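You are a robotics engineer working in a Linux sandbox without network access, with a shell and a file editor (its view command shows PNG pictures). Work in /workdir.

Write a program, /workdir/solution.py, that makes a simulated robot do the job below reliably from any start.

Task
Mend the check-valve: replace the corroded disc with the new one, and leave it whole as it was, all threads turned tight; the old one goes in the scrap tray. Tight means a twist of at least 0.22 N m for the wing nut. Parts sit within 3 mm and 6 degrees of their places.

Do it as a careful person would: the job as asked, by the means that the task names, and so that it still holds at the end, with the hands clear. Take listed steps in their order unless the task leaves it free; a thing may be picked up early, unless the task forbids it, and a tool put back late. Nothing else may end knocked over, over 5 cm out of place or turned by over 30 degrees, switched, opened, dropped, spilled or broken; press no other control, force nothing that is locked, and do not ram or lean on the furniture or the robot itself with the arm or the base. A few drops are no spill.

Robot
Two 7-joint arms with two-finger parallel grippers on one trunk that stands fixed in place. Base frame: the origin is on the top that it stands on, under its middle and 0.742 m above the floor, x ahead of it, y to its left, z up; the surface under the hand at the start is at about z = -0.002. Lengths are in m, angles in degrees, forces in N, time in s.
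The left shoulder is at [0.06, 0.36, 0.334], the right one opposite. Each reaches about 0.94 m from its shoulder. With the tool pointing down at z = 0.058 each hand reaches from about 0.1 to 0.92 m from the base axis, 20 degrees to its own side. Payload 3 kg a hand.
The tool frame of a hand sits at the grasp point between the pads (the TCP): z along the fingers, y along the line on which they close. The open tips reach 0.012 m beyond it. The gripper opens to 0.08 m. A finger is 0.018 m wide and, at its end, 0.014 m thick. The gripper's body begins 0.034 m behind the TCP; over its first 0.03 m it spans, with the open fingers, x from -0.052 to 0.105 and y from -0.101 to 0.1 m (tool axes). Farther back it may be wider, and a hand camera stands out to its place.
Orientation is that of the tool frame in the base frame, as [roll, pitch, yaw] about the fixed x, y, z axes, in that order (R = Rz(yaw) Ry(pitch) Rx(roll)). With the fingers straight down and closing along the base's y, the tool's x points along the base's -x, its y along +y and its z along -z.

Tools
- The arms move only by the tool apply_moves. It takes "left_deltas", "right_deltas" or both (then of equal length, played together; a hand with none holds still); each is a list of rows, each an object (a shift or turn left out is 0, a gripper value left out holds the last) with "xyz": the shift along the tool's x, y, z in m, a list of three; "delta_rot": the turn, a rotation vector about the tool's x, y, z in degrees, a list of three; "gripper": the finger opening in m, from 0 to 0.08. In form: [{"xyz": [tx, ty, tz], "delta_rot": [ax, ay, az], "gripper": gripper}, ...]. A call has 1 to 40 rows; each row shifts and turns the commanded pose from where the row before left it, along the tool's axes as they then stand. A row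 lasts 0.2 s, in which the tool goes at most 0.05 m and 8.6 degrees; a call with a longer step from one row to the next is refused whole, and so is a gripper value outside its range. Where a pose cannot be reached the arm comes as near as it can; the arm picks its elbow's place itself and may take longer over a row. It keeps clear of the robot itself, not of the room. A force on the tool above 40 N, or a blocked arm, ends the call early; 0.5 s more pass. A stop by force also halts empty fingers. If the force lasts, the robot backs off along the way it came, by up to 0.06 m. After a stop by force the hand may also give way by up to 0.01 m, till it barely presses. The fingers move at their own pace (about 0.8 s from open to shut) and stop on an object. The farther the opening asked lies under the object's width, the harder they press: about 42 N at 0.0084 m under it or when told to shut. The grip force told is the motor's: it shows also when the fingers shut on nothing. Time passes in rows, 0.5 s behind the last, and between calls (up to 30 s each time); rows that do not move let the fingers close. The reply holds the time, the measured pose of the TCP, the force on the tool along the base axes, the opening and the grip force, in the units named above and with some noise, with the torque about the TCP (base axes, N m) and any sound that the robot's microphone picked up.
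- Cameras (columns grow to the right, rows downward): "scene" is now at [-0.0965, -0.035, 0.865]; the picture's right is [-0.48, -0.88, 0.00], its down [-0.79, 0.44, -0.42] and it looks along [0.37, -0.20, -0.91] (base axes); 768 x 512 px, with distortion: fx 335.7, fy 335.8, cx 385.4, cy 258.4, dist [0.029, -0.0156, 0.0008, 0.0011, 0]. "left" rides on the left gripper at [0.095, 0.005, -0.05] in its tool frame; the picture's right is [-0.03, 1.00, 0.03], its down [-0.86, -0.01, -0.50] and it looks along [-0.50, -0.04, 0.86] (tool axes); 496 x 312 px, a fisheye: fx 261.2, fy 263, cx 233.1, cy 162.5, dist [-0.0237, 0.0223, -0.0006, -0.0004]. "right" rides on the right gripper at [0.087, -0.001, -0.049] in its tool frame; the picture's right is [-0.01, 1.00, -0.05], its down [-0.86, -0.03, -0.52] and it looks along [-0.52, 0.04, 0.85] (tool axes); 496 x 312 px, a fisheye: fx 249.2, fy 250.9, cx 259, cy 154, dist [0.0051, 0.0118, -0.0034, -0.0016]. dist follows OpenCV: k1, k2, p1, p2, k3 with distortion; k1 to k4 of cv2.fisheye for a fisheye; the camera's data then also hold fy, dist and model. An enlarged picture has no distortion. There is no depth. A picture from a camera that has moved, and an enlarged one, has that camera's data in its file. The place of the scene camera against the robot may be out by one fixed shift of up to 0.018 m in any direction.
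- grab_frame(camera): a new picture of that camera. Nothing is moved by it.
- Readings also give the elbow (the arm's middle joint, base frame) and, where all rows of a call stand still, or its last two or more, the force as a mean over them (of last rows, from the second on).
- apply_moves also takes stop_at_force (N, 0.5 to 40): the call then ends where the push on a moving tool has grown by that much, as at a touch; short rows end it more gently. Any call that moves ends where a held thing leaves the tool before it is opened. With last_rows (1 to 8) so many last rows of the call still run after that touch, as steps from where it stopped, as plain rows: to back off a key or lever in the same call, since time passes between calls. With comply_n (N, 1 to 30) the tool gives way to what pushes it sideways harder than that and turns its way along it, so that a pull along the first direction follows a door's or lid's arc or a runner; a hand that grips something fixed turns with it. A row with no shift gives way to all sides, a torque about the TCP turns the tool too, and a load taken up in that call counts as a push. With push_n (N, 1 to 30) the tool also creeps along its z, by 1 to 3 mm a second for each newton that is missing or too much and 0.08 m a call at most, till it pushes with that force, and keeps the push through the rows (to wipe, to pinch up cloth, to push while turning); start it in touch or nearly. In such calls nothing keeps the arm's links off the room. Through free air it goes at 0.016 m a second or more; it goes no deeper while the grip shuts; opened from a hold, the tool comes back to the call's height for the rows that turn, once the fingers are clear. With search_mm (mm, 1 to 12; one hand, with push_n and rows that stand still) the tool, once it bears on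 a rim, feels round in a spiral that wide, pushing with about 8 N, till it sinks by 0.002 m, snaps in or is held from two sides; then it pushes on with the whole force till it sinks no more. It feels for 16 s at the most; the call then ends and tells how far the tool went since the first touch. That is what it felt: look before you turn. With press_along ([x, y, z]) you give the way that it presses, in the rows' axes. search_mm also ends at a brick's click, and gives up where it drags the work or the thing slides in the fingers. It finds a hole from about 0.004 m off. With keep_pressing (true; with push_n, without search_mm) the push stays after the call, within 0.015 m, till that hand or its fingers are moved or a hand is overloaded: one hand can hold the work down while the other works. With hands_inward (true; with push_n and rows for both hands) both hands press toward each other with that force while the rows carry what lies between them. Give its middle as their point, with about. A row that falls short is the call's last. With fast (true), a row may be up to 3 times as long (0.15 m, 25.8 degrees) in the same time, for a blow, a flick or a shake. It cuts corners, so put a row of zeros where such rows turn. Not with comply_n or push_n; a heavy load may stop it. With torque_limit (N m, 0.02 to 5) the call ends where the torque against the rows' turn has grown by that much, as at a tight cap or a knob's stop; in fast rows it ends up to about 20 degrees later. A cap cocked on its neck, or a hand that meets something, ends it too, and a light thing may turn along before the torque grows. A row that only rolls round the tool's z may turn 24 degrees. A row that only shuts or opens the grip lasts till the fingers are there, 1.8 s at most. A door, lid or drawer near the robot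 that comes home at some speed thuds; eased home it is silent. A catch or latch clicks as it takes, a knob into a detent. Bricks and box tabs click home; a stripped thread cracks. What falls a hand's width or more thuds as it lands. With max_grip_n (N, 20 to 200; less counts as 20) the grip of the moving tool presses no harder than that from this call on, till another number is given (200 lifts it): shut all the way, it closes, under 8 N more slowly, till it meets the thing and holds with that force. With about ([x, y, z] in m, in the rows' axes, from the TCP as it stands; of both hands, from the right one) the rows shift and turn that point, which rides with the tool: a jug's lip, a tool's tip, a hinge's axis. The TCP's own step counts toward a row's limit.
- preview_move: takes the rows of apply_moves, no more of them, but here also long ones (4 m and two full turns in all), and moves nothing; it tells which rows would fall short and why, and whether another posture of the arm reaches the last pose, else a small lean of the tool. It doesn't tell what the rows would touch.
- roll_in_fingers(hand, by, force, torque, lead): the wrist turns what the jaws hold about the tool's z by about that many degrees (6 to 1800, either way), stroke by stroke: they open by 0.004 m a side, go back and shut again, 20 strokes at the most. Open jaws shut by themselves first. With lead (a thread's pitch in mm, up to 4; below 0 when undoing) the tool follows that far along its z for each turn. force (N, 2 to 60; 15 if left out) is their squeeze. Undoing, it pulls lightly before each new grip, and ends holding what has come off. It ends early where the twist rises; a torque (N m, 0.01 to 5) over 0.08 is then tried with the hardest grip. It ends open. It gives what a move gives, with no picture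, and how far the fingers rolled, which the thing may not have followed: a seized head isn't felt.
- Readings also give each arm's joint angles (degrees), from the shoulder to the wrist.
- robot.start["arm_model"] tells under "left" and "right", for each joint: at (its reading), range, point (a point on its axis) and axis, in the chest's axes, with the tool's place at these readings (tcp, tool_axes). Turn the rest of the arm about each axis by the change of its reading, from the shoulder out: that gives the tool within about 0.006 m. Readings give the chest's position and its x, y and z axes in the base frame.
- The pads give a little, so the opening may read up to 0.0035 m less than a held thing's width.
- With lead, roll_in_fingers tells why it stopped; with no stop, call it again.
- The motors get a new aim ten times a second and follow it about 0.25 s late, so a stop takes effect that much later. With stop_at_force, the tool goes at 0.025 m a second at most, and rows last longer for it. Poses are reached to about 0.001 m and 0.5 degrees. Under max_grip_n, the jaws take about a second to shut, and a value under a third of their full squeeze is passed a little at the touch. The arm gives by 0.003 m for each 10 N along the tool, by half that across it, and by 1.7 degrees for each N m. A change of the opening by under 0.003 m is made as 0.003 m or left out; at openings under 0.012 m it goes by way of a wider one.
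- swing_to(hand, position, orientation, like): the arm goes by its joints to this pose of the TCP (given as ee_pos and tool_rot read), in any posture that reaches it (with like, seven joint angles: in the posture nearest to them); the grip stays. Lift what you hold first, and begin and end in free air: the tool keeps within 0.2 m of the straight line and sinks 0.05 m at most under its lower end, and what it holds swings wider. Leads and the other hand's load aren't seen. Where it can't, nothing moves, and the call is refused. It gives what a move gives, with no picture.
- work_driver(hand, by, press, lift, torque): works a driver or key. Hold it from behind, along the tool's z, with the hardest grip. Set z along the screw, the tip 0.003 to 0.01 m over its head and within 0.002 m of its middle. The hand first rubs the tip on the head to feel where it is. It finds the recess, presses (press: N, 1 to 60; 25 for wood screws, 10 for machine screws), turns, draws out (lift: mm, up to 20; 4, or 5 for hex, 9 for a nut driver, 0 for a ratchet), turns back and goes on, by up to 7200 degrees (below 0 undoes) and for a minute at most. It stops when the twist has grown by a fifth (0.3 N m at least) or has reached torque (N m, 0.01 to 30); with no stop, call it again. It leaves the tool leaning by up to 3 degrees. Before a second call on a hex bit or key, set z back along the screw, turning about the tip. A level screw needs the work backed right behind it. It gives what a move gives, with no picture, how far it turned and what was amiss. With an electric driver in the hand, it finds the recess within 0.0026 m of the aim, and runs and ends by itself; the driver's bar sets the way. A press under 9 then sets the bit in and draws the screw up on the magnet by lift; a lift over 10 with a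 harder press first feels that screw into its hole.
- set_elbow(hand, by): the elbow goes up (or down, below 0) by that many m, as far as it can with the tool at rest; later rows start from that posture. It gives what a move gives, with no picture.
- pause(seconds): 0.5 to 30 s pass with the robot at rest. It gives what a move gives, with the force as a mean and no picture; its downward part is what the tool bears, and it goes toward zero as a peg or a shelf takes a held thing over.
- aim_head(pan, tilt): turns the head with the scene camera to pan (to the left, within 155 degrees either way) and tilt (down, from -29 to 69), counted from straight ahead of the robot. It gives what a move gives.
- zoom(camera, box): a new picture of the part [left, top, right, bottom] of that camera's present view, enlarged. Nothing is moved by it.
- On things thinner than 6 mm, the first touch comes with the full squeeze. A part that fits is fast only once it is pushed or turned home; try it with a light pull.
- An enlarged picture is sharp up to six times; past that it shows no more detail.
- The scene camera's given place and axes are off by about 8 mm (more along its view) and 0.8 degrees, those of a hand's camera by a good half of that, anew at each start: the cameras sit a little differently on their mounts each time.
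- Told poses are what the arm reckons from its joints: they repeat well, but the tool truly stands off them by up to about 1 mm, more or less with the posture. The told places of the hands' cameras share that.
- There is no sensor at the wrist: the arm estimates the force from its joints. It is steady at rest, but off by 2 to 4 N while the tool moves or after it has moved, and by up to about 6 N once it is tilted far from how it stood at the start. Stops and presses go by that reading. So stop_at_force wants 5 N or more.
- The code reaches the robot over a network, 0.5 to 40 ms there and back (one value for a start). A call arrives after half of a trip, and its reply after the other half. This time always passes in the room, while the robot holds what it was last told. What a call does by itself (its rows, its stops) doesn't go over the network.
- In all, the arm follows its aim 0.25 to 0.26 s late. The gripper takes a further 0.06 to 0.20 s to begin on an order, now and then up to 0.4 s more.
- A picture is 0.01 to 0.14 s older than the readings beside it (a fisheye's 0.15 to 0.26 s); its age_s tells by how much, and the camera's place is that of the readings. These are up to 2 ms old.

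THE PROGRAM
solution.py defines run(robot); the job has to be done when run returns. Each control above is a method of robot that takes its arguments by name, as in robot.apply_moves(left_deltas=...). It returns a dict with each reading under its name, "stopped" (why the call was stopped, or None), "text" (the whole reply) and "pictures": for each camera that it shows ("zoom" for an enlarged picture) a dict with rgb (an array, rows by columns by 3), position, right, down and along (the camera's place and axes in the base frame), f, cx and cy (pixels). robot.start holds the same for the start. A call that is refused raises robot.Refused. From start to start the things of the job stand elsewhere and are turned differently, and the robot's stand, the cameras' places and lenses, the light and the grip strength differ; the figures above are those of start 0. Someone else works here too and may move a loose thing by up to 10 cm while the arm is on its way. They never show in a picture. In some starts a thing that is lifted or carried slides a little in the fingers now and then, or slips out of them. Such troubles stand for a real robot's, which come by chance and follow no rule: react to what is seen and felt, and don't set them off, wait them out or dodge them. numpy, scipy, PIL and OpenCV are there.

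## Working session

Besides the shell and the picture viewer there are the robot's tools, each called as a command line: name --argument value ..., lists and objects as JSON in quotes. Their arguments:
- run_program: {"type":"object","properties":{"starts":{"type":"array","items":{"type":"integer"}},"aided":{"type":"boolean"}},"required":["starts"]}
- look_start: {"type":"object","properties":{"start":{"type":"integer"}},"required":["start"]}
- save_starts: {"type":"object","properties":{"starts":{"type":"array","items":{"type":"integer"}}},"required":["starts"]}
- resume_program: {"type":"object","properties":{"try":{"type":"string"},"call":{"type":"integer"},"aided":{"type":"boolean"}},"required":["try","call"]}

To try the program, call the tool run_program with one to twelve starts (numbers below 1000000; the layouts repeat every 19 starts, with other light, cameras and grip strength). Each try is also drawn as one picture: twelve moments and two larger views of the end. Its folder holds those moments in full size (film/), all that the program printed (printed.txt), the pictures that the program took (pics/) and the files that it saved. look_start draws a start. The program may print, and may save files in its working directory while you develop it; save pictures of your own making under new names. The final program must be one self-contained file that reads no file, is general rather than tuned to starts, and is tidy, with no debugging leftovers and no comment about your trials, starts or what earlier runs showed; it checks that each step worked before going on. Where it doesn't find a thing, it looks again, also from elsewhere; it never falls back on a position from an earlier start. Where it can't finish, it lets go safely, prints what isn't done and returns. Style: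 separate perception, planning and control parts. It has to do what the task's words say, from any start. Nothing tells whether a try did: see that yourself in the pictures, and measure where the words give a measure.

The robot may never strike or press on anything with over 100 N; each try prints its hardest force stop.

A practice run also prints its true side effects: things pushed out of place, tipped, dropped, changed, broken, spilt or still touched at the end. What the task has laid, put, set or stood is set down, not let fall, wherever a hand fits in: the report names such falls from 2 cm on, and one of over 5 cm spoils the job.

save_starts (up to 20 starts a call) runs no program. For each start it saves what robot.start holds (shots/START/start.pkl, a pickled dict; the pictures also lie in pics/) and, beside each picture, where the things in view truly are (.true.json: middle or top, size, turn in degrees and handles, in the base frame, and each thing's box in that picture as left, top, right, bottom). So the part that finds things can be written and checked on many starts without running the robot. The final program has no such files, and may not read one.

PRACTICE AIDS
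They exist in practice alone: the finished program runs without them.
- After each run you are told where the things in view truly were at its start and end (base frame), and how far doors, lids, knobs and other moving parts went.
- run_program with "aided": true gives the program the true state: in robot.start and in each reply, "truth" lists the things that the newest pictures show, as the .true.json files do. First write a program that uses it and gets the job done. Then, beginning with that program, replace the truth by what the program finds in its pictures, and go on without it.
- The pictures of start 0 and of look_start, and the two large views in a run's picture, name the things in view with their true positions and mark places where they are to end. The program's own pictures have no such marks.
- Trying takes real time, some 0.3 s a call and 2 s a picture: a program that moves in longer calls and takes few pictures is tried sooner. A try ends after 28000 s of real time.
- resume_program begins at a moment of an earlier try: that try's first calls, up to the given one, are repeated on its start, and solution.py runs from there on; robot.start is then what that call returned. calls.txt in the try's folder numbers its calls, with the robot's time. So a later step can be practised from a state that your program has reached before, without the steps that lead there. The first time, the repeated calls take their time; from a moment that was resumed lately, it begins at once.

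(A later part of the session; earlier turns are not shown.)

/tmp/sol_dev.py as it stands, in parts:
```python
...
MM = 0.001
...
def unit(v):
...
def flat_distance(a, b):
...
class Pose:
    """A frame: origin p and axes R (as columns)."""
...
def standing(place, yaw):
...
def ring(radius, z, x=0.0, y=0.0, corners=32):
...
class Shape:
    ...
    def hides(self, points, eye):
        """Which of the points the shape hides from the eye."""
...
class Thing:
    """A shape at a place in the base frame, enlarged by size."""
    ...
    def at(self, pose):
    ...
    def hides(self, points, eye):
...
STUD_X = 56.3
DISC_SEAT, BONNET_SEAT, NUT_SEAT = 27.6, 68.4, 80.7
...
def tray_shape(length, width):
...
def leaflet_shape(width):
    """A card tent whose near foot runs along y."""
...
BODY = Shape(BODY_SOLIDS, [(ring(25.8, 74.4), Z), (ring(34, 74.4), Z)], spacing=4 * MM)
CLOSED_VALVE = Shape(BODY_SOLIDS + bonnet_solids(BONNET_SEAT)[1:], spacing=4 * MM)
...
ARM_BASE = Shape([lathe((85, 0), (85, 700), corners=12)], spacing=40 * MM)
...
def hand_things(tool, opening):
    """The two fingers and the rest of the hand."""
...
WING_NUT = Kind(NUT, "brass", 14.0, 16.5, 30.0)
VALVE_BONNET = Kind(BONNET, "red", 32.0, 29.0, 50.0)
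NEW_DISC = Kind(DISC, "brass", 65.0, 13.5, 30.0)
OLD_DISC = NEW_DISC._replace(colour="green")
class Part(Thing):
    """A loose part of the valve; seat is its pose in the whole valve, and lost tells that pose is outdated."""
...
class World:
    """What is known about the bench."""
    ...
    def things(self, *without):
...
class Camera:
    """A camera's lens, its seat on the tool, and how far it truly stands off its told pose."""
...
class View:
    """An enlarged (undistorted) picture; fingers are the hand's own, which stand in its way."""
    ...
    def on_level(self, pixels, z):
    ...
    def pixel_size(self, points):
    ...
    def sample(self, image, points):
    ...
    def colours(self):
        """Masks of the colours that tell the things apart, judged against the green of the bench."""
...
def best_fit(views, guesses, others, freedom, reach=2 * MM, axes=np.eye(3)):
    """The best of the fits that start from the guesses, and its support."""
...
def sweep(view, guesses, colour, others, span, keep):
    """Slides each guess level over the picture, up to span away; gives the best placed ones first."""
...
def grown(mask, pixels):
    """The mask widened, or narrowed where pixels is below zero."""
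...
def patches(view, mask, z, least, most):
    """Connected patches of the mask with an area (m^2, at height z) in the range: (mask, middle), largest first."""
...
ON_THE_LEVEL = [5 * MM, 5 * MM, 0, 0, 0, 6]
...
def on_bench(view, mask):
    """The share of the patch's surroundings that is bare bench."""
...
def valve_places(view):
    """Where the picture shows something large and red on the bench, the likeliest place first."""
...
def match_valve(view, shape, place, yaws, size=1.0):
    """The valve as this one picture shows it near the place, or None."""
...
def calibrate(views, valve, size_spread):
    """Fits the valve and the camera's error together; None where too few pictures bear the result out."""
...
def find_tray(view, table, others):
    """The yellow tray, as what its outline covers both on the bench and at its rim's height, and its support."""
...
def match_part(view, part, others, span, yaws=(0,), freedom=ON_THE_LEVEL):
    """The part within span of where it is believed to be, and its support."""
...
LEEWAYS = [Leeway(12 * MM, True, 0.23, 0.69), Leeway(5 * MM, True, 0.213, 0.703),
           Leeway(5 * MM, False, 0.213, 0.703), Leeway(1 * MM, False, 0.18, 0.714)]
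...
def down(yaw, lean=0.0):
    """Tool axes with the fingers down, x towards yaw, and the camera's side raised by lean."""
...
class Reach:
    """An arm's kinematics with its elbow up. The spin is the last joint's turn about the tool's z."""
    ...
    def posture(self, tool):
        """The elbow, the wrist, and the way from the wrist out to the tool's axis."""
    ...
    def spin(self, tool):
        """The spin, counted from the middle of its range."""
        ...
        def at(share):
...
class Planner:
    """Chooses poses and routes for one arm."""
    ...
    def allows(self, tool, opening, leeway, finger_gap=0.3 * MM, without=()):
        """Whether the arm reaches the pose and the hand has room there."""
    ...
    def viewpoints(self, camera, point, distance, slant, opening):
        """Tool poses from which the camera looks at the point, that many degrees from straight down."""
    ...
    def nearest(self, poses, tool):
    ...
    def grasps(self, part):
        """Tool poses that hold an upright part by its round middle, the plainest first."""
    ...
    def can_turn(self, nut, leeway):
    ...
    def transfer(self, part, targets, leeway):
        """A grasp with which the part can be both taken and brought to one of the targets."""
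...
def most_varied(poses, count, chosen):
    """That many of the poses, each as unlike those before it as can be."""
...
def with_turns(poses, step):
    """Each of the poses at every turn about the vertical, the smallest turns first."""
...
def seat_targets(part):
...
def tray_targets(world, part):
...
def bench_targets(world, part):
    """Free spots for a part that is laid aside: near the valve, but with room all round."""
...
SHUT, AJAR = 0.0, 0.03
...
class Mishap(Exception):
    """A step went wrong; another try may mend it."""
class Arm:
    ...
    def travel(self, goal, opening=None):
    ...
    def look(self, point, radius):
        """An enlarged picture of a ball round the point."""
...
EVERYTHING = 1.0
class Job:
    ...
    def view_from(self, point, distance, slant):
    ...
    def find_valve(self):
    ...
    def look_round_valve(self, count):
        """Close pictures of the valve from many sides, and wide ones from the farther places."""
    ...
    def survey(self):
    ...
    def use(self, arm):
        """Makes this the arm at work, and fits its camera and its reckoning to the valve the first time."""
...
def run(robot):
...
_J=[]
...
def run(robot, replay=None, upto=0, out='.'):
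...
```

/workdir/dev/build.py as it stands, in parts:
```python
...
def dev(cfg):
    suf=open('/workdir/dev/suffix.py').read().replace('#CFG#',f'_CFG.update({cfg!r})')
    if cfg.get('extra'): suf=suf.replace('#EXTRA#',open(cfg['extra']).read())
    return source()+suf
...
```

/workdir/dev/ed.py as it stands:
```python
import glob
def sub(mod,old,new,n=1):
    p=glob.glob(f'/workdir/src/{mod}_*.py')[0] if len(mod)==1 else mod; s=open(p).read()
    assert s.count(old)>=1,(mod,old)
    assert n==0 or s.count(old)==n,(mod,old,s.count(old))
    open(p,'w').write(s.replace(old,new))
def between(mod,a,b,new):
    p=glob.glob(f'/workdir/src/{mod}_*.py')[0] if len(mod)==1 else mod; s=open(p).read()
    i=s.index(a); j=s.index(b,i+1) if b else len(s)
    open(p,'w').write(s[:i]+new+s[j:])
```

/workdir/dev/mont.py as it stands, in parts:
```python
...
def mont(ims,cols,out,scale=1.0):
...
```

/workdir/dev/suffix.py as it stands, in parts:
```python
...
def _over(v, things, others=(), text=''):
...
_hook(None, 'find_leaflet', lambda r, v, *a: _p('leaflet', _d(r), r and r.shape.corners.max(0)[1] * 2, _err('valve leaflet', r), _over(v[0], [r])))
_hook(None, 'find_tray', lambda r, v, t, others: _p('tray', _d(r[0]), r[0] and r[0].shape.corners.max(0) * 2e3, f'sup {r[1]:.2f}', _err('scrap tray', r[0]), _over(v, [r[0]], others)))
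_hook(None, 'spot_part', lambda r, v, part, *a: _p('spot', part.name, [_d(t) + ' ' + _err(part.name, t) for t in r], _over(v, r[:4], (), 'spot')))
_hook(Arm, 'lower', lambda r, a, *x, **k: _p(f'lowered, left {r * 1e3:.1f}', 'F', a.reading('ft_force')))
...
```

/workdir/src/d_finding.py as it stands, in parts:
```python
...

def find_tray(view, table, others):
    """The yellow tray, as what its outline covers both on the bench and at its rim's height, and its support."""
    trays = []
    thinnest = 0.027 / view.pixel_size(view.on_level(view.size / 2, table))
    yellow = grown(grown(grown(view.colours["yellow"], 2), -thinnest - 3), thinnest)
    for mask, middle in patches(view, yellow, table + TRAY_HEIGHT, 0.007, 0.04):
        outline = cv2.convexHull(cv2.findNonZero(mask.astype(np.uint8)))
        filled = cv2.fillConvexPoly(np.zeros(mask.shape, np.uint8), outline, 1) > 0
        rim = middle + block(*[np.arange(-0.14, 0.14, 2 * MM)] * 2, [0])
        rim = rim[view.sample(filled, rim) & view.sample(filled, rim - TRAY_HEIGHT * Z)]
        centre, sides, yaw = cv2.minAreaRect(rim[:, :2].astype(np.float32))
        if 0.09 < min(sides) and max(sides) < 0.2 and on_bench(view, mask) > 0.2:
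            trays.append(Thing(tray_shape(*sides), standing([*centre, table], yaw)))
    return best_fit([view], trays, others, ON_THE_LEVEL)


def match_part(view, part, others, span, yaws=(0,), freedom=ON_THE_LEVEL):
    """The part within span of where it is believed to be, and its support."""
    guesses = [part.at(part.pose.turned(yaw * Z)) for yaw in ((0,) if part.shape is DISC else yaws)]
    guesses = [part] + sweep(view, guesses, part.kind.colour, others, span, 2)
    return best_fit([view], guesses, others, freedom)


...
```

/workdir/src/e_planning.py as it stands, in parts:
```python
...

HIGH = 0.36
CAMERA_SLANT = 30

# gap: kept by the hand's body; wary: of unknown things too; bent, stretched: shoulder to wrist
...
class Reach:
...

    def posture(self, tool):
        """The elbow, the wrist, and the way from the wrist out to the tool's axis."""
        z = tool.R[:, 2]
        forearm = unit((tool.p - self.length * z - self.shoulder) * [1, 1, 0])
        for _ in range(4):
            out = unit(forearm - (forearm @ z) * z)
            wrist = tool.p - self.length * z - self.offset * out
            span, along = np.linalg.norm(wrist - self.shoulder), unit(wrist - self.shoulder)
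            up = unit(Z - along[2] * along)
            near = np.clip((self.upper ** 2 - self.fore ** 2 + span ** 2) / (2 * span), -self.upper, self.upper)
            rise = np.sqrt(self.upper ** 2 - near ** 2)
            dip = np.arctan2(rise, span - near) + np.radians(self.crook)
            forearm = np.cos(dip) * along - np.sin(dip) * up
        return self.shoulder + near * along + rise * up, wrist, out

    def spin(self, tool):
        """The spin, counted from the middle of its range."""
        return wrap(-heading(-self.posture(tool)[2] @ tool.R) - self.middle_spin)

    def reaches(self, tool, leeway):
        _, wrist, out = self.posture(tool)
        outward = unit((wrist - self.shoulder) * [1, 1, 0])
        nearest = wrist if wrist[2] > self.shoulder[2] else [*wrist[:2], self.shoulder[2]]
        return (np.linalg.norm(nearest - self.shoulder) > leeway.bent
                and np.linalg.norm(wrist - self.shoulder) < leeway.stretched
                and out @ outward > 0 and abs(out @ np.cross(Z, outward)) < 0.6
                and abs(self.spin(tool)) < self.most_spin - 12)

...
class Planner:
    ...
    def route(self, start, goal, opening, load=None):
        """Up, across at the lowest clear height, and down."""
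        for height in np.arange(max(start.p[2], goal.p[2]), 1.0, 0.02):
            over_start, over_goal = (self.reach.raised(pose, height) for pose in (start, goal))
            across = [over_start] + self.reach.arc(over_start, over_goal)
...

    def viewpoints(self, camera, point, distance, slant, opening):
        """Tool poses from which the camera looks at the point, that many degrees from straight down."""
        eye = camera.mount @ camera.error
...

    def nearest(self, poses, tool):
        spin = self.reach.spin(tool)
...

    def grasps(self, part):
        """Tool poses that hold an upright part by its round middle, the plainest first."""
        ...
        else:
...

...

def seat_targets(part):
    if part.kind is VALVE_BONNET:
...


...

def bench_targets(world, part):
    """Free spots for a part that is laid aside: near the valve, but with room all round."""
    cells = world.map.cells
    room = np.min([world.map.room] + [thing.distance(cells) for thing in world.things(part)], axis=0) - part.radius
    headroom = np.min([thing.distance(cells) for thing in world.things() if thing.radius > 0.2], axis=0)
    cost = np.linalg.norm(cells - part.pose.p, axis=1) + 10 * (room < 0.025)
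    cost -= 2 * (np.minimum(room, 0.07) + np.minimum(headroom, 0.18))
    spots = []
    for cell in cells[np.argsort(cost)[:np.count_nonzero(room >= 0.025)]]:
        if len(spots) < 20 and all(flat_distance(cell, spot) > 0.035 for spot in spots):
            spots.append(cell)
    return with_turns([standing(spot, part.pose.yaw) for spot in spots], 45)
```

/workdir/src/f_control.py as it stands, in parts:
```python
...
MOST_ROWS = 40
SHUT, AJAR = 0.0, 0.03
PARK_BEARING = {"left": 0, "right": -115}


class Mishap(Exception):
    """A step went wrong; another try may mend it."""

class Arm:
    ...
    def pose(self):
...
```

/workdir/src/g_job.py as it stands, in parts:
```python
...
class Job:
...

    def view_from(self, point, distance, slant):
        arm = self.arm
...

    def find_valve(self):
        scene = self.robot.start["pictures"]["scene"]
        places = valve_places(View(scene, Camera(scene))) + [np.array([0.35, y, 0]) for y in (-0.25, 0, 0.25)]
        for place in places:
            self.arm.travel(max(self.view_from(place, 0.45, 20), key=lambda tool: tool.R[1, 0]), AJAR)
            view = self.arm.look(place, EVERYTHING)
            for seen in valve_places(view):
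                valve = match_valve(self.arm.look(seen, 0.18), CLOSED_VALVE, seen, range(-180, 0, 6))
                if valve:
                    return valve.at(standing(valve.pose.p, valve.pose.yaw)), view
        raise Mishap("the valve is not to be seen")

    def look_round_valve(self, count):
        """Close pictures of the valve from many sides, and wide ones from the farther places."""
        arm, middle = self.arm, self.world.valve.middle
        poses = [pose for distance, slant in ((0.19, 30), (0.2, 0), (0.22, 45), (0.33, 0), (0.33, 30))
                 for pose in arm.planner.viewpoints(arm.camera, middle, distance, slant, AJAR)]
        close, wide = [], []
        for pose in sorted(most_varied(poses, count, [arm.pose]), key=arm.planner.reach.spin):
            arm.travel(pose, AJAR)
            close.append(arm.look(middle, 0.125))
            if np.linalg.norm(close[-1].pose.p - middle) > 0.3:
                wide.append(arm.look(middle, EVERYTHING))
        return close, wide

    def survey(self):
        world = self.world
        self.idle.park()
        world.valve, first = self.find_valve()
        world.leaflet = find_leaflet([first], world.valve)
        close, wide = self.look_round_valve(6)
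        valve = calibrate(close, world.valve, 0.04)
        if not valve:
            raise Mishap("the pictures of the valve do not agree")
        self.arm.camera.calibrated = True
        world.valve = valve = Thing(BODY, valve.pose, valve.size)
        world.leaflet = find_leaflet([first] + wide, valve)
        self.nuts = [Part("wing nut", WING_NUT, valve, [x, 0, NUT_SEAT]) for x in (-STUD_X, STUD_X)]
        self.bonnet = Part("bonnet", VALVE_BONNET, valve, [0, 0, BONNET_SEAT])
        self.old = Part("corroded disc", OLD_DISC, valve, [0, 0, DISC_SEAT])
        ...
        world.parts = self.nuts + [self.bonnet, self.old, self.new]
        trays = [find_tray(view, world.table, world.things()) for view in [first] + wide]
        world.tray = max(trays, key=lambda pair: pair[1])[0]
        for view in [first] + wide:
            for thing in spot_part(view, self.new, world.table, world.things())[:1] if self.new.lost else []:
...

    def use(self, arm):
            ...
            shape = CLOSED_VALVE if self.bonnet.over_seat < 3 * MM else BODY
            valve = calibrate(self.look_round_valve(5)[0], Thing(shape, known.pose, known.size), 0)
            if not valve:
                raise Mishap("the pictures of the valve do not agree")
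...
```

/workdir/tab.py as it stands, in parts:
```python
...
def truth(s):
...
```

```bash
cd /workdir && python3 dev/calls.py 017 90 125 | grep -v zoom | cut -c1-250; python3 -c "
import pickle
d=pickle.load(open('shots/0/start.pkl','rb'))
print(d['arm_model']['right'])"
```

```text
90 apply r 10  258.6 [0.3568, -0.4048, 0.0934] [179.9, 0.0, -53.3] J [36, -9, -54, 172, -29, 15, -116] E [0.1, -0.41, 0.65] F [-2.3, 1.6, -1.1] T -0.13 w 0.0151 
91 apply r 5  260.1 [0.357, -0.4052, 0.1182] [-180.0, -0.1, -53.7] J [30, -18, -49, 172, -35, 23, -111] E [0.05, -0.44, 0.65] F [-2.2, -0.8, -1.7] T -0.03 w 0.0151 
93 apply r 18  265.0 [0.2912, -0.0805, 0.0291] [-180.0, -0.1, -8.5] J [69, 17, -11, 158, 34, 6, -146] E [0.14, -0.21, 0.61] F [0.0, -2.4, -0.1] T -0.19 w 0.0151 
95 apply r 18 {'stop_at_force': 6} 268.7 [0.291, -0.0803, 0.0051] [-180.0, -0.1, -8.5] J [62, 23, -2, 156, 37, 2, -149] E [0.16, -0.19, 0.59] F [-1.0, -0.7, 1.2] T 0.03 w 0.0151 stopped in row 14 (right hand): the force on the tool changed by as much
96 apply r 2  269.8 [0.291, -0.0803, 0.005] [-180.0, -0.1, -8.5] J [62, 23, -2, 156, 37, 2, -149] E [0.16, -0.19, 0.59] F [-0.9, -0.6, 0.9] T 0.03 w 0.0299 
97 apply r 5  271.3 [0.291, -0.0805, 0.03] [-180.0, -0.1, -8.5] J [69, 17, -10, 158, 32, 6, -145] E [0.14, -0.21, 0.61] F [-0.7, -1.5, -1.6] T -0.06 w 0.0299 
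99 apply r 27  277.4 [0.3617, -0.3514, 0.1256] [-179.9, -12.6, -158.1] J [37, -13, -37, 165, -20, 39, -4] E [0.08, -0.4, 0.66] F [-0.4, 0.2, 1.0] T -0.05 w 0.0499 
101 apply r 10 {'stop_at_force': 10} 280.1 [0.3606, -0.3508, 0.0904] [180.0, -12.6, -158.6] J [39, -4, -38, 166, -13, 30, -8] E [0.13, -0.37, 0.65] F [1.7, -0.2, 0.2] T -0.04 w 0.0499 
102 apply r 2  281.4 [0.3606, -0.3509, 0.0904] [-179.8, -12.4, -158.6] J [39, -4, -38, 166, -14, 29, -7] E [0.13, -0.37, 0.65] F [2.4, -0.2, 0.7] T 0.04 w 0.0284 
103 apply r 7  283.4 [0.3604, -0.3508, 0.1353] [-179.6, -12.3, -158.6] J [38, -16, -39, 165, -22, 41, -1] E [0.07, -0.42, 0.66] F [-0.2, 1.1, -5.7] T -0.01 w 0.0284 
105 apply r 21  288.8 [0.3112, 0.0484, 0.0479] [-179.5, -12.3, 156.7] J [68, 23, -9, 136, 36, 28, 50] E [0.15, -0.18, 0.59] F [-0.7, -1.1, -3.8] T 0.0 w 0.0284 
107 apply r 18 {'stop_at_force': 6} 292.9 [0.3107, 0.0482, 0.0232] [-179.5, -12.3, 156.7] J [66, 27, -7, 135, 38, 25, 47] E [0.16, -0.17, 0.58] F [-0.1, -1.7, -3.7] T 0.04 w 0.0284 stopped in row 16 (right hand): the force on the tool changed by as m
108 apply r 2  294.0 [0.3107, 0.0482, 0.0232] [-179.5, -12.3, 156.7] J [66, 27, -7, 135, 38, 25, 47] E [0.16, -0.17, 0.58] F [0.3, -1.2, -0.5] T 0.04 w 0.0505 
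109 apply r 6  295.7 [0.3106, 0.048, 0.0574] [-179.5, -12.3, 156.7] J [68, 22, -9, 137, 34, 28, 51] E [0.14, -0.19, 0.6] F [-0.6, -0.4, -0.3] T -0.02 w 0.0505 
111 apply r 20  300.4 [0.3601, -0.3508, 0.1108] [179.7, -12.1, -158.1] J [38, -10, -39, 166, -18, 34, -5] E [0.1, -0.39, 0.66] F [0.1, 1.8, -0.3] T -0.01 w 0.0304 
113 apply r 8 {'stop_at_force': 10} 302.5 [0.3611, -0.3511, 0.0821] [-179.9, -11.8, -156.5] J [40, -2, -39, 166, -12, 27, -10] E [0.14, -0.36, 0.65] F [0.8, -0.1, 0.8] T -0.06 w 0.0304 
114 apply r 2  303.9 [0.3601, -0.3506, 0.0821] [-179.9, -11.9, -156.5] J [40, -2, -39, 166, -12, 27, -10] E [0.14, -0.36, 0.65] F [0.0, -0.7, 1.0] T -0.03 w 0.0128 
115 apply r 9  306.2 [0.3603, -0.351, 0.142] [-179.9, -11.9, -156.5] J [35, -18, -36, 166, -22, 42, -4] E [0.06, -0.42, 0.66] F [-1.9, 0.5, -2.8] T -0.07 w 0.0128 
117 apply r 14  309.7 [0.3809, -0.5696, 0.0848] [-179.9, -11.9, -158.0] J [25, 12, -53, 154, 1, 26, -50] E [0.19, -0.37, 0.63] F [-2.1, 0.1, -2.0] T 0.05 w 0.0128 
119 apply r 18 {'stop_at_force': 6} 313.4 [0.3811, -0.5698, 0.0601] [-179.9, -11.9, -158.0] J [19, 17, -44, 153, 9, 22, -56] E [0.22, -0.37, 0.62] F [-0.3, 0.4, -3.0] T 0.02 w 0.0128 stopped in row 15 (right hand): the force on the tool changed by as
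120 apply r 2  314.5 [0.3811, -0.5699, 0.06] [-179.9, -11.9, -158.0] J [19, 18, -44, 153, 9, 22, -56] E [0.22, -0.37, 0.62] F [-0.2, 0.4, -1.3] T 0.07 w 0.0296 
121 apply r 6  316.2 [0.3813, -0.5693, 0.0896] [-179.9, -11.9, -158.0] J [26, 11, -54, 154, -1, 27, -49] E [0.18, -0.37, 0.64] F [-1.2, -0.1, -0.2] T -0.01 w 0.0296 
123 apply r 17  320.3 [0.3517, -0.1746, 0.0837] [-180.0, -12.0, -127.5] J [57, 4, -23, 158, -5, 29, -14] E [0.14, -0.29, 0.64] F [-1.1, 1.0, 0.2] T -0.04 w 0.0296 
125 apply r 8 {'stop_at_force': 10} 322.5 [0.351, -0.1755, 0.0552] [-179.9, -12.0, -130.2] J [62, 11, -26, 158, 4, 24, -18] E [0.15, -0.26, 0.63] F [-1.4, 0.9, 0.2] T 0.06 w 0.0296 
{'at': [-19.49, -21.83, 0.84, 143.24, 0.31, 58.6, -18.89], 'range': [[-164.0, 164.0], [-99.0, 99.0], [-164.0, 164.0], [6.0, 174.0], [-164.0, 164.0], [-33.0, 179.0], [-209.0, 119.0]], 'point': [[0.06, -0.36, 0.0], [0.06, -0.36, 0.0], [-0.0508, -0.3208, 0.2934], [0.0218, -0.3452, 0.3241], [0.3727, -0.4648, 0.1943], [0.3727, -0.4648, 0.1943], [0.456, -0.4933, 0.0873]], 'axis': [[0.0, 0.0, 1.0], [0.3336, 0.9427, 0.0], [-0.3505, 0.124, 0.9283], [0.3207, 0.9472, -0.0055], [0.8074, -0.2764, -0.5212], [0.3234, 0.9463, -0.0009], [-0.0005, -0.0008, -1.0]], 'slides': [False, False, False, False, False, False, False], 'tcp': [0.4559, -0.4934, -0.0127], 'tool_axes': [[-1.0, -0.0005, 0.0005], [-0.0005, 1.0, -0.0008], [-0.0005, -0.0008, -1.0]]}
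```

```bash
cd /workdir/dev && python3 - <<'E'
from ed import *
between('e','    def posture(self, tool):','    def spin(self, tool):','''    def posture(self, tool):
        """The elbow, the wrist, and the way from the wrist out to the tool's axis."""
        z = tool.R[:, 2]
        forearm = unit((tool.p - self.length * z - self.shoulder) * [1, 1, 0])
        outward = unit(forearm - (forearm @ z) * z)
        for _ in range(4):
            out = unit(forearm - (forearm @ z) * z + max(0.3 - forearm @ outward, 0) * outward)
            wrist = tool.p - self.length * z - self.offset * out
            span, along = np.linalg.norm(wrist - self.shoulder), unit(wrist - self.shoulder)
            up = unit(Z - along[2] * along)
            near = np.clip((self.upper ** 2 - self.fore ** 2 + span ** 2) / (2 * span), -self.upper, self.upper)
            rise = np.sqrt(self.upper ** 2 - near ** 2)
            dip = np.arctan2(rise, span - near) + np.radians(self.crook)
            forearm = np.cos(dip) * along - np.sin(dip) * up
        return self.shoulder + near * along + rise * up, wrist, out

''')
sub('e','''        _, wrist, out = self.posture(tool)
''','''        elbow, wrist, out = self.posture(tool)
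''')
sub('e','and out @ outward > 0 and abs','and out @ unit(wrist - elbow) > -0.05 and abs')
E
cat > tplan.py <<'E'
import sys,pickle,time; sys.path[:0]=['/workdir/src','/workdir/dev','/workdir']
from f_control import *
from tab import truth
np.set_printoptions(precision=3,suppress=True)
def setup(s):
    d=pickle.load(open(f'/workdir/shots/{s}/start.pkl','rb')); T=truth(s)
    chest=Pose(d['chest position'],np.array(d['chest axes']).T)
    RE={h:Reach(d['arm_model'][h],chest) for h in('left','right')}
    w=World([standing(r.shoulder*[1,1,0],PARK_BEARING[h]) for h,r in RE.items()])
    b=T['valve bonnet'][0]; nd=T['new disc'][0]; tz=nd['foot_top_z'][0]
    w.valve=Thing(BODY,standing([*b['centre'][:2],tz],b['yaw']),b['size'][0]/.1376)
    l=T['valve leaflet'][0]; w.leaflet=Thing(leaflet_shape(l['size'][0]+.02),standing([*l['centre'][:2],tz],l['yaw']+90)@Pose([-l['size'][1]/2,0,0]))
    t=T['scrap tray'][0]; w.tray=Thing(tray_shape(*t['size'][:2]),standing([*t['centre'][:2],tz],t['yaw']))
    nuts=[Part('nut',WING_NUT,w.valve,[x,0,NUT_SEAT]) for x in(-STUD_X,STUD_X)]; bon=Part('b',VALVE_BONNET,w.valve,[0,0,BONNET_SEAT]); old=Part('o',OLD_DISC,w.valve,[0,0,DISC_SEAT]); new=Part('n',NEW_DISC,w.valve,[0,0,DISC_SEAT]); new.pose=Pose([*nd['centre'][:2],tz])
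    return w,{h:Planner(w,RE[h]) for h in RE},nuts,bon,old,new
if __name__=='__main__':
  for s in range(19):
    w,PL,nuts,bon,old,new=setup(s)
    o=f'{s:2d} V{w.valve.pose.p[:2].round(2)} T{w.tray.pose.p[:2].round(2)} D{new.pose.p[:2].round(2)}'
    t0=time.time()
    for part,tg,parts in [(nuts[0],seat_targets(nuts[0]),nuts+[bon,new]),(nuts[1],seat_targets(nuts[1]),nuts+[bon,new]),(bon,seat_targets(bon),[new,bon]),(old,tray_targets(w,old),[new,old]),(new,seat_targets(new),[new])]:
        w.parts=parts; r='NONE'
        for k,h in itertools.product(range(4),('left','right')):
            g=PL[h].transfer(part,tg,LEEWAYS[k])
            if part.kind is WING_NUT and not PL[h].can_turn(part,LEEWAYS[k]): continue
            if g: r=f'{h[0]}{k} lean{180-g.tilt:3.0f}'; break
        o+=f' | {part.name} {r}'
    print(o,round(time.time()-t0,1))
E
python3 tplan.py
```

```text
 0 V[ 0.26 -0.24] T[ 0.23 -0.44] D[ 0.19 -0.1 ] | nut l0 lean  0 | nut l1 lean  0 | b l0 lean  0 | o r0 lean 30 | n l0 lean  0 1.4
 1 V[ 0.35 -0.27] T[ 0.28 -0.45] D[ 0.44 -0.29] | nut l0 lean  0 | nut l0 lean  0 | b l0 lean  0 | o l0 lean 30 | n l0 lean  0 1.3
 2 V[ 0.32 -0.3 ] T[ 0.3  -0.48] D[ 0.36 -0.16] | nut l0 lean  0 | nut l0 lean  0 | b l0 lean  0 | o r0 lean 22 | n l0 lean  0 1.2
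 3 V[ 0.32 -0.26] T[ 0.27 -0.42] D[ 0.39 -0.11] | nut l0 lean  0 | nut l0 lean  0 | b l0 lean  0 | o l0 lean 12 | n l0 lean  0 0.9
 4 V[ 0.36 -0.35] T[ 0.38 -0.57] D[ 0.35 -0.18] | nut l0 lean  0 | nut r3 lean  0 | b l0 lean  0 | o r0 lean 12 | n l0 lean  0 1.1
 5 V[ 0.36 -0.26] T[ 0.33 -0.48] D[ 0.35 -0.1 ] | nut l0 lean  0 | nut l0 lean  0 | b l0 lean  0 | o r0 lean 12 | n l0 lean  0 1.2
 6 V[ 0.34 -0.24] T[ 0.26 -0.45] D[ 0.27 -0.07] | nut l0 lean  0 | nut l0 lean  0 | b l0 lean  0 | o r0 lean 22 | n l0 lean  0 1.4
 7 V[ 0.38 -0.2 ] T[ 0.35 -0.44] D[ 0.18 -0.2 ] | nut l0 lean  0 | nut l0 lean  0 | b l0 lean  0 | o l0 lean 22 | n l0 lean  0 1.0
 8 V[ 0.37 -0.2 ] T[ 0.33 -0.42] D[ 0.26 -0.15] | nut l0 lean  0 | nut l0 lean  0 | b l0 lean  0 | o l0 lean 12 | n l0 lean  0 0.6
 9 V[ 0.4  -0.22] T[ 0.36 -0.44] D[ 0.4  -0.09] | nut l0 lean  0 | nut l0 lean  0 | b l0 lean  0 | o l0 lean 22 | n l0 lean  0 1.0
10 V[ 0.34 -0.28] T[ 0.25 -0.47] D[ 0.24 -0.17] | nut l0 lean  0 | nut l0 lean  0 | b l0 lean  0 | o r0 lean 22 | n l0 lean  0 1.3
11 V[ 0.36 -0.3 ] T[ 0.36 -0.52] D[ 0.48 -0.26] | nut l0 lean  0 | nut l0 lean  0 | b l0 lean  0 | o r0 lean 12 | n l1 lean  0 1.3
12 V[ 0.35 -0.28] T[ 0.26 -0.52] D[ 0.17 -0.2 ] | nut l0 lean  0 | nut l0 lean  0 | b l0 lean  0 | o r0 lean 12 | n l0 lean  0 1.1
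13 V[ 0.39 -0.25] T[ 0.36 -0.43] D[ 0.24 -0.17] | nut l0 lean  0 | nut l0 lean  0 | b l0 lean  0 | o l0 lean 22 | n l0 lean  0 1.0
14 V[ 0.37 -0.24] T[ 0.31 -0.42] D[ 0.45 -0.18] | nut l0 lean  0 | nut l0 lean  0 | b l0 lean  0 | o l0 lean 12 | n r0 lean 12 0.6
15 V[ 0.36 -0.2 ] T[ 0.38 -0.44] D[ 0.17 -0.07] | nut l0 lean  0 | nut l0 lean  0 | b l0 lean  0 | o l0 lean 22 | n l0 lean 12 1.1
16 V[ 0.37 -0.33] T[ 0.34 -0.52] D[ 0.39 -0.12] | nut l0 lean  0 | nut r0 lean  0 | b l0 lean  0 | o r0 lean 12 | n l0 lean  0 0.9
17 V[ 0.36 -0.26] T[ 0.29 -0.43] D[ 0.42 -0.28] | nut l0 lean  0 | nut l0 lean  0 | b l0 lean  0 | o l0 lean 22 | n l0 lean  0 1.1
18 V[ 0.38 -0.19] T[ 0.44 -0.35] D[ 0.22 -0.05] | nut l0 lean  0 | nut l0 lean  0 | b l0 lean  0 | o l0 lean 12 | n l0 lean  0 0.5
```

```bash
cd /workdir && python3 dev/replay.py 017 stop=survey > /dev/null; python3 dev/mont.py 3 0.6 pics/rp/ov008.jpg pics/rp/ov009.jpg pics/rp/ov010.jpg pics/rp/ov011.jpg pics/rp/ov012.jpg runs/017_start4/ov035.jpg; python3 -c "
import cv2;print(cv2.imread('pics/rp/ov008.jpg').shape, cv2.imread('runs/017_start4/ov035.jpg').shape)"
```

```text
(496, 496, 3) (496, 496, 3)
```

View /workdir/pics/v.png

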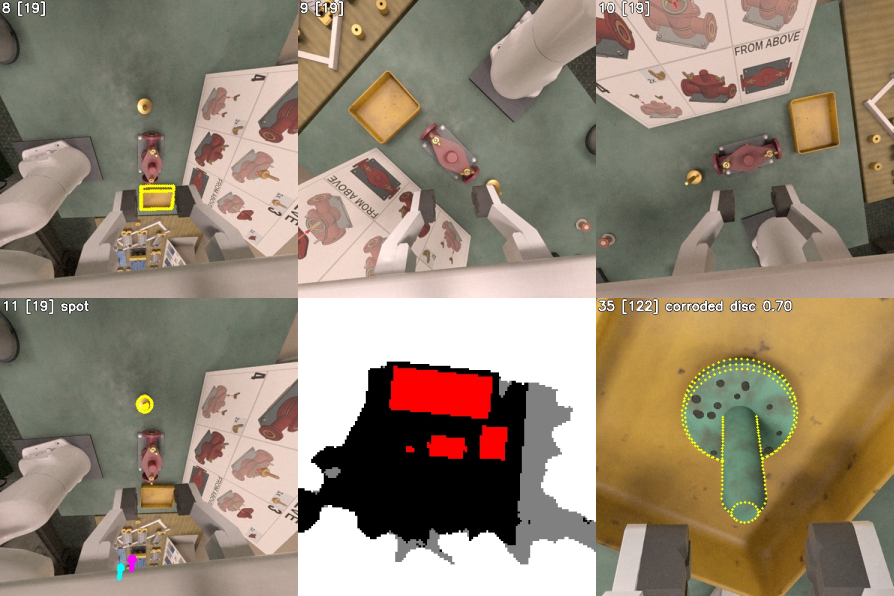

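```bash
cd /workdir && cat > dev/state.py <<'E'
"""state(run, stop) -> (module, job, views) after an offline replay"""
import sys,pickle,glob,io,contextlib,importlib.util
sys.path.insert(0,'/workdir/dev')
from build import dev
class Fake:
    class Refused(Exception): pass
open('/tmp/extra_state.py','w').write("_J=[];_V=[]\n_hook(Job,'__init__',lambda r,j,*a:_J.append(j))\n_hook(View,'__init__',lambda r,v,*a:_V.append(v))\n")
def state(run,stop=None,**cfg):
    open('/tmp/sol_state.py','w').write(dev({'extra':'/tmp/extra_state.py','stop':stop,**cfg}))
    spec=importlib.util.spec_from_file_location('sol_state','/tmp/sol_state.py'); m=importlib.util.module_from_spec(spec); spec.loader.exec_module(m)
    with contextlib.redirect_stdout(io.StringIO()):
        m.run(Fake,pickle.load(open(glob.glob(f'/workdir/runs/{run}*')[0]+'/log.pkl','rb')),10**6,'/workdir/pics/rp')
    return m,m._J[0],m._V
E
cat > /tmp/d2.py <<'E'
import sys; sys.path.insert(0,'/workdir/dev')
from state import *; from mont import mont
import numpy as np,cv2
m,j,V=state('017','survey',loose=1)
ims=[]
for v in [v for v in V if v.f<400][1:]:
    c=v.colours
    thinnest = 0.027 / v.pixel_size(v.on_level(v.size / 2, j.world.table))
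    y=m.grown(m.grown(m.grown(c["yellow"], 2), -thinnest - 3), thinnest)
    im=v.rgb[:,:,::-1].copy(); im[c['yellow']]=(0,255,255); im[y]=(0,0,255); ims.append(im)
    t=np.log(v.sample(v.rgb,j.world.tray.pose.p[None]).astype(float)[0]+4); print(np.array([t[0]-t[1],t[1]-t[2],t[1]]).round(2).tolist(),v.camera.bench_tone.round(2).tolist())
mont(ims,3,'/workdir/pics/v.png',0.6)
E
python3 /tmp/d2.py
```

```text
[0.38, 0.85, 4.93] [-0.05999999865889549, 0.18000000715255737, 4.460000038146973]
[0.45, 1.39, 4.43] [-0.05999999865889549, 0.18000000715255737, 4.460000038146973]
[0.36, 0.71, 5.05] [-0.05999999865889549, 0.18000000715255737, 4.460000038146973]
[0.39, 1.08, 4.93] [-0.05999999865889549, 0.18000000715255737, 4.460000038146973]
[0.91, 0.11, 3.66] [-0.05999999865889549, 0.18000000715255737, 4.460000038146973]
[0.35, 0.81, 4.98] [-0.05999999865889549, 0.18000000715255737, 4.460000038146973]
[0.35, 0.66, 4.95] [-0.05999999865889549, 0.18000000715255737, 4.460000038146973]
```

View /workdir/pics/v.png

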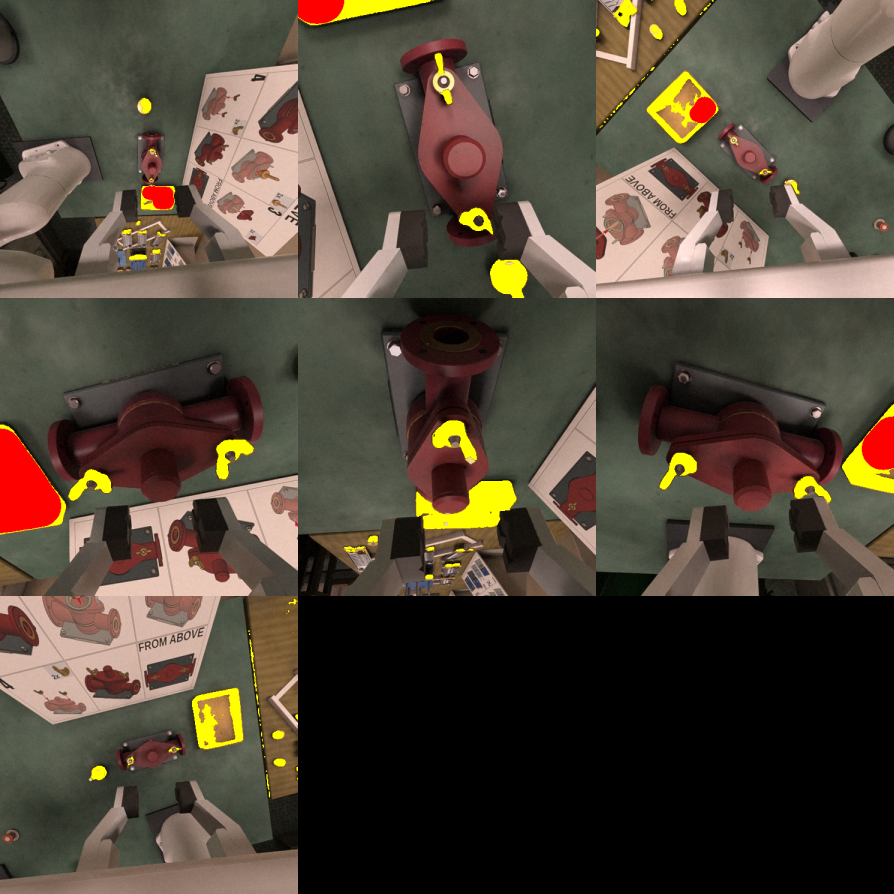

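```bash
cd /workdir && python3 -c "
from tab import *
for s in range(19):
    T=truth(s); t=T['scrap tray'][0]; b=T['valve bonnet'][0]
    print(s,t['size'],round(t['size'][0]/t['size'][1],3),t['yaw'],round(b['size'][0]/.1376,3),T['valve leaflet'][0]['size'])
print(t)
"
```

```text
0 [0.124, 0.146, 0.029] 0.849 -66.0 1.003 [0.412, 0.189, 0.26]
1 [0.126, 0.153, 0.031] 0.824 -108.0 1.01 [0.409, 0.188, 0.259]
2 [0.126, 0.151, 0.031] 0.834 -88.0 0.974 [0.439, 0.201, 0.277]
3 [0.113, 0.149, 0.029] 0.758 -96.0 0.974 [0.394, 0.181, 0.249]
4 [0.128, 0.157, 0.032] 0.815 -97.0 0.981 [0.433, 0.198, 0.273]
5 [0.118, 0.148, 0.032] 0.797 -97.0 0.988 [0.442, 0.203, 0.279]
6 [0.122, 0.149, 0.029] 0.819 -134.0 0.981 [0.43, 0.197, 0.271]
7 [0.122, 0.14, 0.03] 0.871 -41.0 1.01 [0.405, 0.186, 0.256]
8 [0.121, 0.147, 0.028] 0.823 -65.0 0.974 [0.414, 0.19, 0.262]
9 [0.127, 0.153, 0.03] 0.83 -64.0 1.003 [0.41, 0.188, 0.259]
10 [0.112, 0.154, 0.031] 0.727 -102.0 1.01 [0.427, 0.196, 0.27]
11 [0.123, 0.152, 0.03] 0.809 -140.0 1.025 [0.395, 0.181, 0.25]
12 [0.122, 0.146, 0.028] 0.836 -107.0 0.988 [0.393, 0.18, 0.248]
13 [0.111, 0.16, 0.03] 0.694 -96.0 1.003 [0.41, 0.188, 0.259]
14 [0.115, 0.156, 0.029] 0.737 -109.0 0.959 [0.397, 0.182, 0.251]
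15 [0.113, 0.147, 0.03] 0.769 -105.0 0.996 [0.414, 0.19, 0.262]
16 [0.115, 0.14, 0.028] 0.821 -112.0 1.025 [0.404, 0.185, 0.255]
17 [0.116, 0.15, 0.028] 0.773 -106.0 0.952 [0.443, 0.203, 0.28]
18 [0.124, 0.152, 0.032] 0.816 -59.0 1.032 [0.39, 0.179, 0.246]
{'name': 'scrap tray', 'centre': [0.438, -0.349, 0.015], 'size': [0.124, 0.152, 0.032], 'yaw': -59.0, 'tilt': 0, 'foot_top_z': [0.0, 0.031], 'box': [328, 186, 385, 233]}
```

```bash
cd /workdir/dev && python3 - <<'E'
from ed import *
# planning
between('e','    def nearest(self, poses, tool):','    def grasps(self, part):','''    def lookouts(self, camera, place, radius, count):
        """Viewpoints that between them show the most of the bench within radius of the place."""
        cells = place + np.vstack([ring(share * radius, 0.01, corners=16) for share in np.linspace(0.15, 1, 6)])
        sights = []
        for point, sight in itertools.product(place + ring(radius / 2, 0, corners=4), FAR_SIGHTS):
            for tool in self.viewpoints(camera, point, [sight]):
                eye, blinds = tool @ camera.mount, self.world.things() + hand_things(tool, AJAR)[:2]
                hidden = np.any([thing.hides(cells, eye.p) for thing in blinds], axis=0)
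                sights.append((tool, eye.p, ~hidden & (unit(cells - eye.p) @ eye.R[:, 2] > 0.82)))
        need = np.ones(len(cells))
        for _ in range(count):
            if sights:
                tool, eye, seen = max(sights, key=lambda sight: sight[2] @ need)
                need[seen] *= 0.1
                sights = [sight for sight in sights if np.linalg.norm(sight[1] - eye) > 0.08]
                yield tool

''')
between('e','    def viewpoints(self','    def lookouts','''    def viewpoints(self, camera, point, sights):
        """Tool poses that aim the camera at the point; a sight is a distance and a slant from straight down."""
        eye = camera.mount @ camera.error
        aims = [(down(yaw, CAMERA_SLANT - slant), eye(distance * Z))
                for distance, slant in sights for yaw in range(0, 360, 15)]
        poses = [Pose(point - axes @ aim, axes) for axes, aim in aims]
        return [tool for tool in poses if self.allows(tool, AJAR, LEEWAYS[0]._replace(gap=0.025), 0.02)]

''')
sub('e','''HIGH = 0.36
CAMERA_SLANT = 30
''','''SHUT, AJAR = 0.0, 0.03
LOW, HIGH = 0.1, 0.36
CAMERA_SLANT = 30
NEAR_SIGHTS = [(0.19, 30), (0.2, 0), (0.22, 45)]
FAR_SIGHTS = [(0.33, 0), (0.33, 30)]
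''')
sub('f','SHUT, AJAR = 0.0, 0.03\n','')
sub('e','''        for height in np.arange(max(start.p[2], goal.p[2]), 1.0, 0.02):
''','''        lowest = self.world.table + LOW * (flat_distance(start.p, goal.p) > 0.02)
        for height in np.arange(max(start.p[2], goal.p[2], lowest), 1.0, 0.02):
''')
sub('e','def seat_targets(part):','def seat_targets(world, part):')
between('e','def bench_targets(world, part):',None,'''def bench_targets(world, part):
    """Free spots for a part that is laid aside: near by, with room all round, and handy for both arms."""
    cells = world.map.cells
    room = np.min([world.map.room] + [thing.distance(cells) for thing in world.things(part)], axis=0) - part.radius
    headroom = np.min([thing.distance(cells) for thing in world.things() if thing.radius > 0.2], axis=0)
    spans = np.array([np.linalg.norm(cells - t.pose.p, axis=1) for t in world.stands if t.shape is ARM_BASE])
    cost = np.linalg.norm(cells - part.pose.p, axis=1) + 10 * (room < 0.025)
    cost += 0.2 * np.any((spans < 0.35) | (spans > 0.75), axis=0)
    cost -= 2 * (np.minimum(room, 0.07) + np.minimum(headroom, 0.18))
    spots = []
    for cell in cells[np.argsort(cost)[:np.count_nonzero(room >= 0.025)]]:
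        if len(spots) < 20 and all(flat_distance(cell, spot) > 0.035 for spot in spots):
            spots.append(cell)
    return with_turns([standing(spot, part.pose.yaw) for spot in spots], 45)
''')
# finding
between('d','def find_tray(','def match_part(','''def find_tray(views, table, others):
    """The yellow tray, whose length and width vary, or None."""
    shapes = [tray_shape(length * MM, width * MM) for length in (141, 150, 159) for width in (112, 120, 128)]
    guesses = []
    for view in views:
        for mask, middle in patches(view, grown(grown(view.colours["yellow"], 3), -3), table, 0.003, 0.04):
            if on_bench(view, mask) > 0.1:
                trays = [Thing(shape, standing(middle, yaw)) for shape in shapes for yaw in range(0, 180, 5)]
                guesses += sweep(view, trays, "yellow", others, 0.06, 3)
    tray, share = best_fit(views, guesses, others, ON_THE_LEVEL, 4 * MM)
    return tray, share


''')
between('g','    def view_from(self','    def survey(self):','''    def find_valve(self):
        arm, scene = self.arm, self.robot.start["pictures"]["scene"]
        places = valve_places(View(scene, Camera(scene))) + [np.array([0.35, y, 0]) for y in (-0.25, 0, 0.25)]
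        for place in places:
            poses = arm.planner.viewpoints(arm.camera, place, [(0.45, 20)])
            if not poses:
                continue
            arm.travel(max(poses, key=lambda tool: tool.R[1, 0]), AJAR)
            view = arm.look(place, EVERYTHING)
            for seen in valve_places(view):
                valve = match_valve(arm.look(seen, 0.18), CLOSED_VALVE, seen, range(-180, 0, 6))
                if valve:
                    return valve.at(standing(valve.pose.p, valve.pose.yaw)), view
        raise Mishap("the valve is not to be seen")

    def look_round(self, point, radius, sights, count):
        """Close pictures of a ball round the point from many sides, and wide ones from the farther places."""
        arm = self.arm
        poses = arm.planner.viewpoints(arm.camera, point, sights)
        if not poses:
            raise Mishap("there is no place to look from")
        close, wide = [], []
        for pose in sorted(most_varied(poses, count, [arm.pose]), key=arm.planner.reach.spin):
            arm.travel(pose, AJAR)
            close.append(arm.look(point, radius))
            if np.linalg.norm(close[-1].pose.p - point) > 0.3:
                wide.append(arm.look(point, EVERYTHING))
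        return close, wide

    def look_over(self, place, radius):
        """Yields wide pictures of the bench round the place, from ever other sides."""
        place = np.array([*place[:2], self.world.table])
        for arm in (self.arm, self.idle):
            for pose in arm.planner.lookouts(arm.camera, place, radius, 4):
                self.use(arm)
                arm.travel(pose, AJAR)
                yield arm.look((pose @ arm.camera.mount)(0.3 * Z), EVERYTHING)

''')
sub('g','close, wide = self.look_round_valve(6)','close, wide = self.look_round(world.valve.middle, 0.125, NEAR_SIGHTS + FAR_SIGHTS, 6)')
sub('g','''            valve = calibrate(self.look_round_valve(5)[0], Thing(shape, known.pose, known.size), 0)
''','''            close, _ = self.look_round(known.middle, 0.125, NEAR_SIGHTS + FAR_SIGHTS, 5)
            valve = calibrate(close, Thing(shape, known.pose, known.size), 0)
''')
sub('g','''        trays = [find_tray(view, world.table, world.things()) for view in [first] + wide]
        world.tray = max(trays, key=lambda pair: pair[1])[0]
''','''        wide += itertools.islice(self.look_over(valve.pose.p, 0.35), 3)
        world.tray = find_tray([first] + wide, world.table, world.things())[0]
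''')
sub('/workdir/dev/suffix.py',"_over(v, [r[0]], others)))\n_hook(None, 'spot_part'","_over(v[-1], [r[0]], others)))\n_hook(None, 'spot_part'")
E
cd .. && python3 dev/build.py stop=survey
```

```text
1348 lines
```

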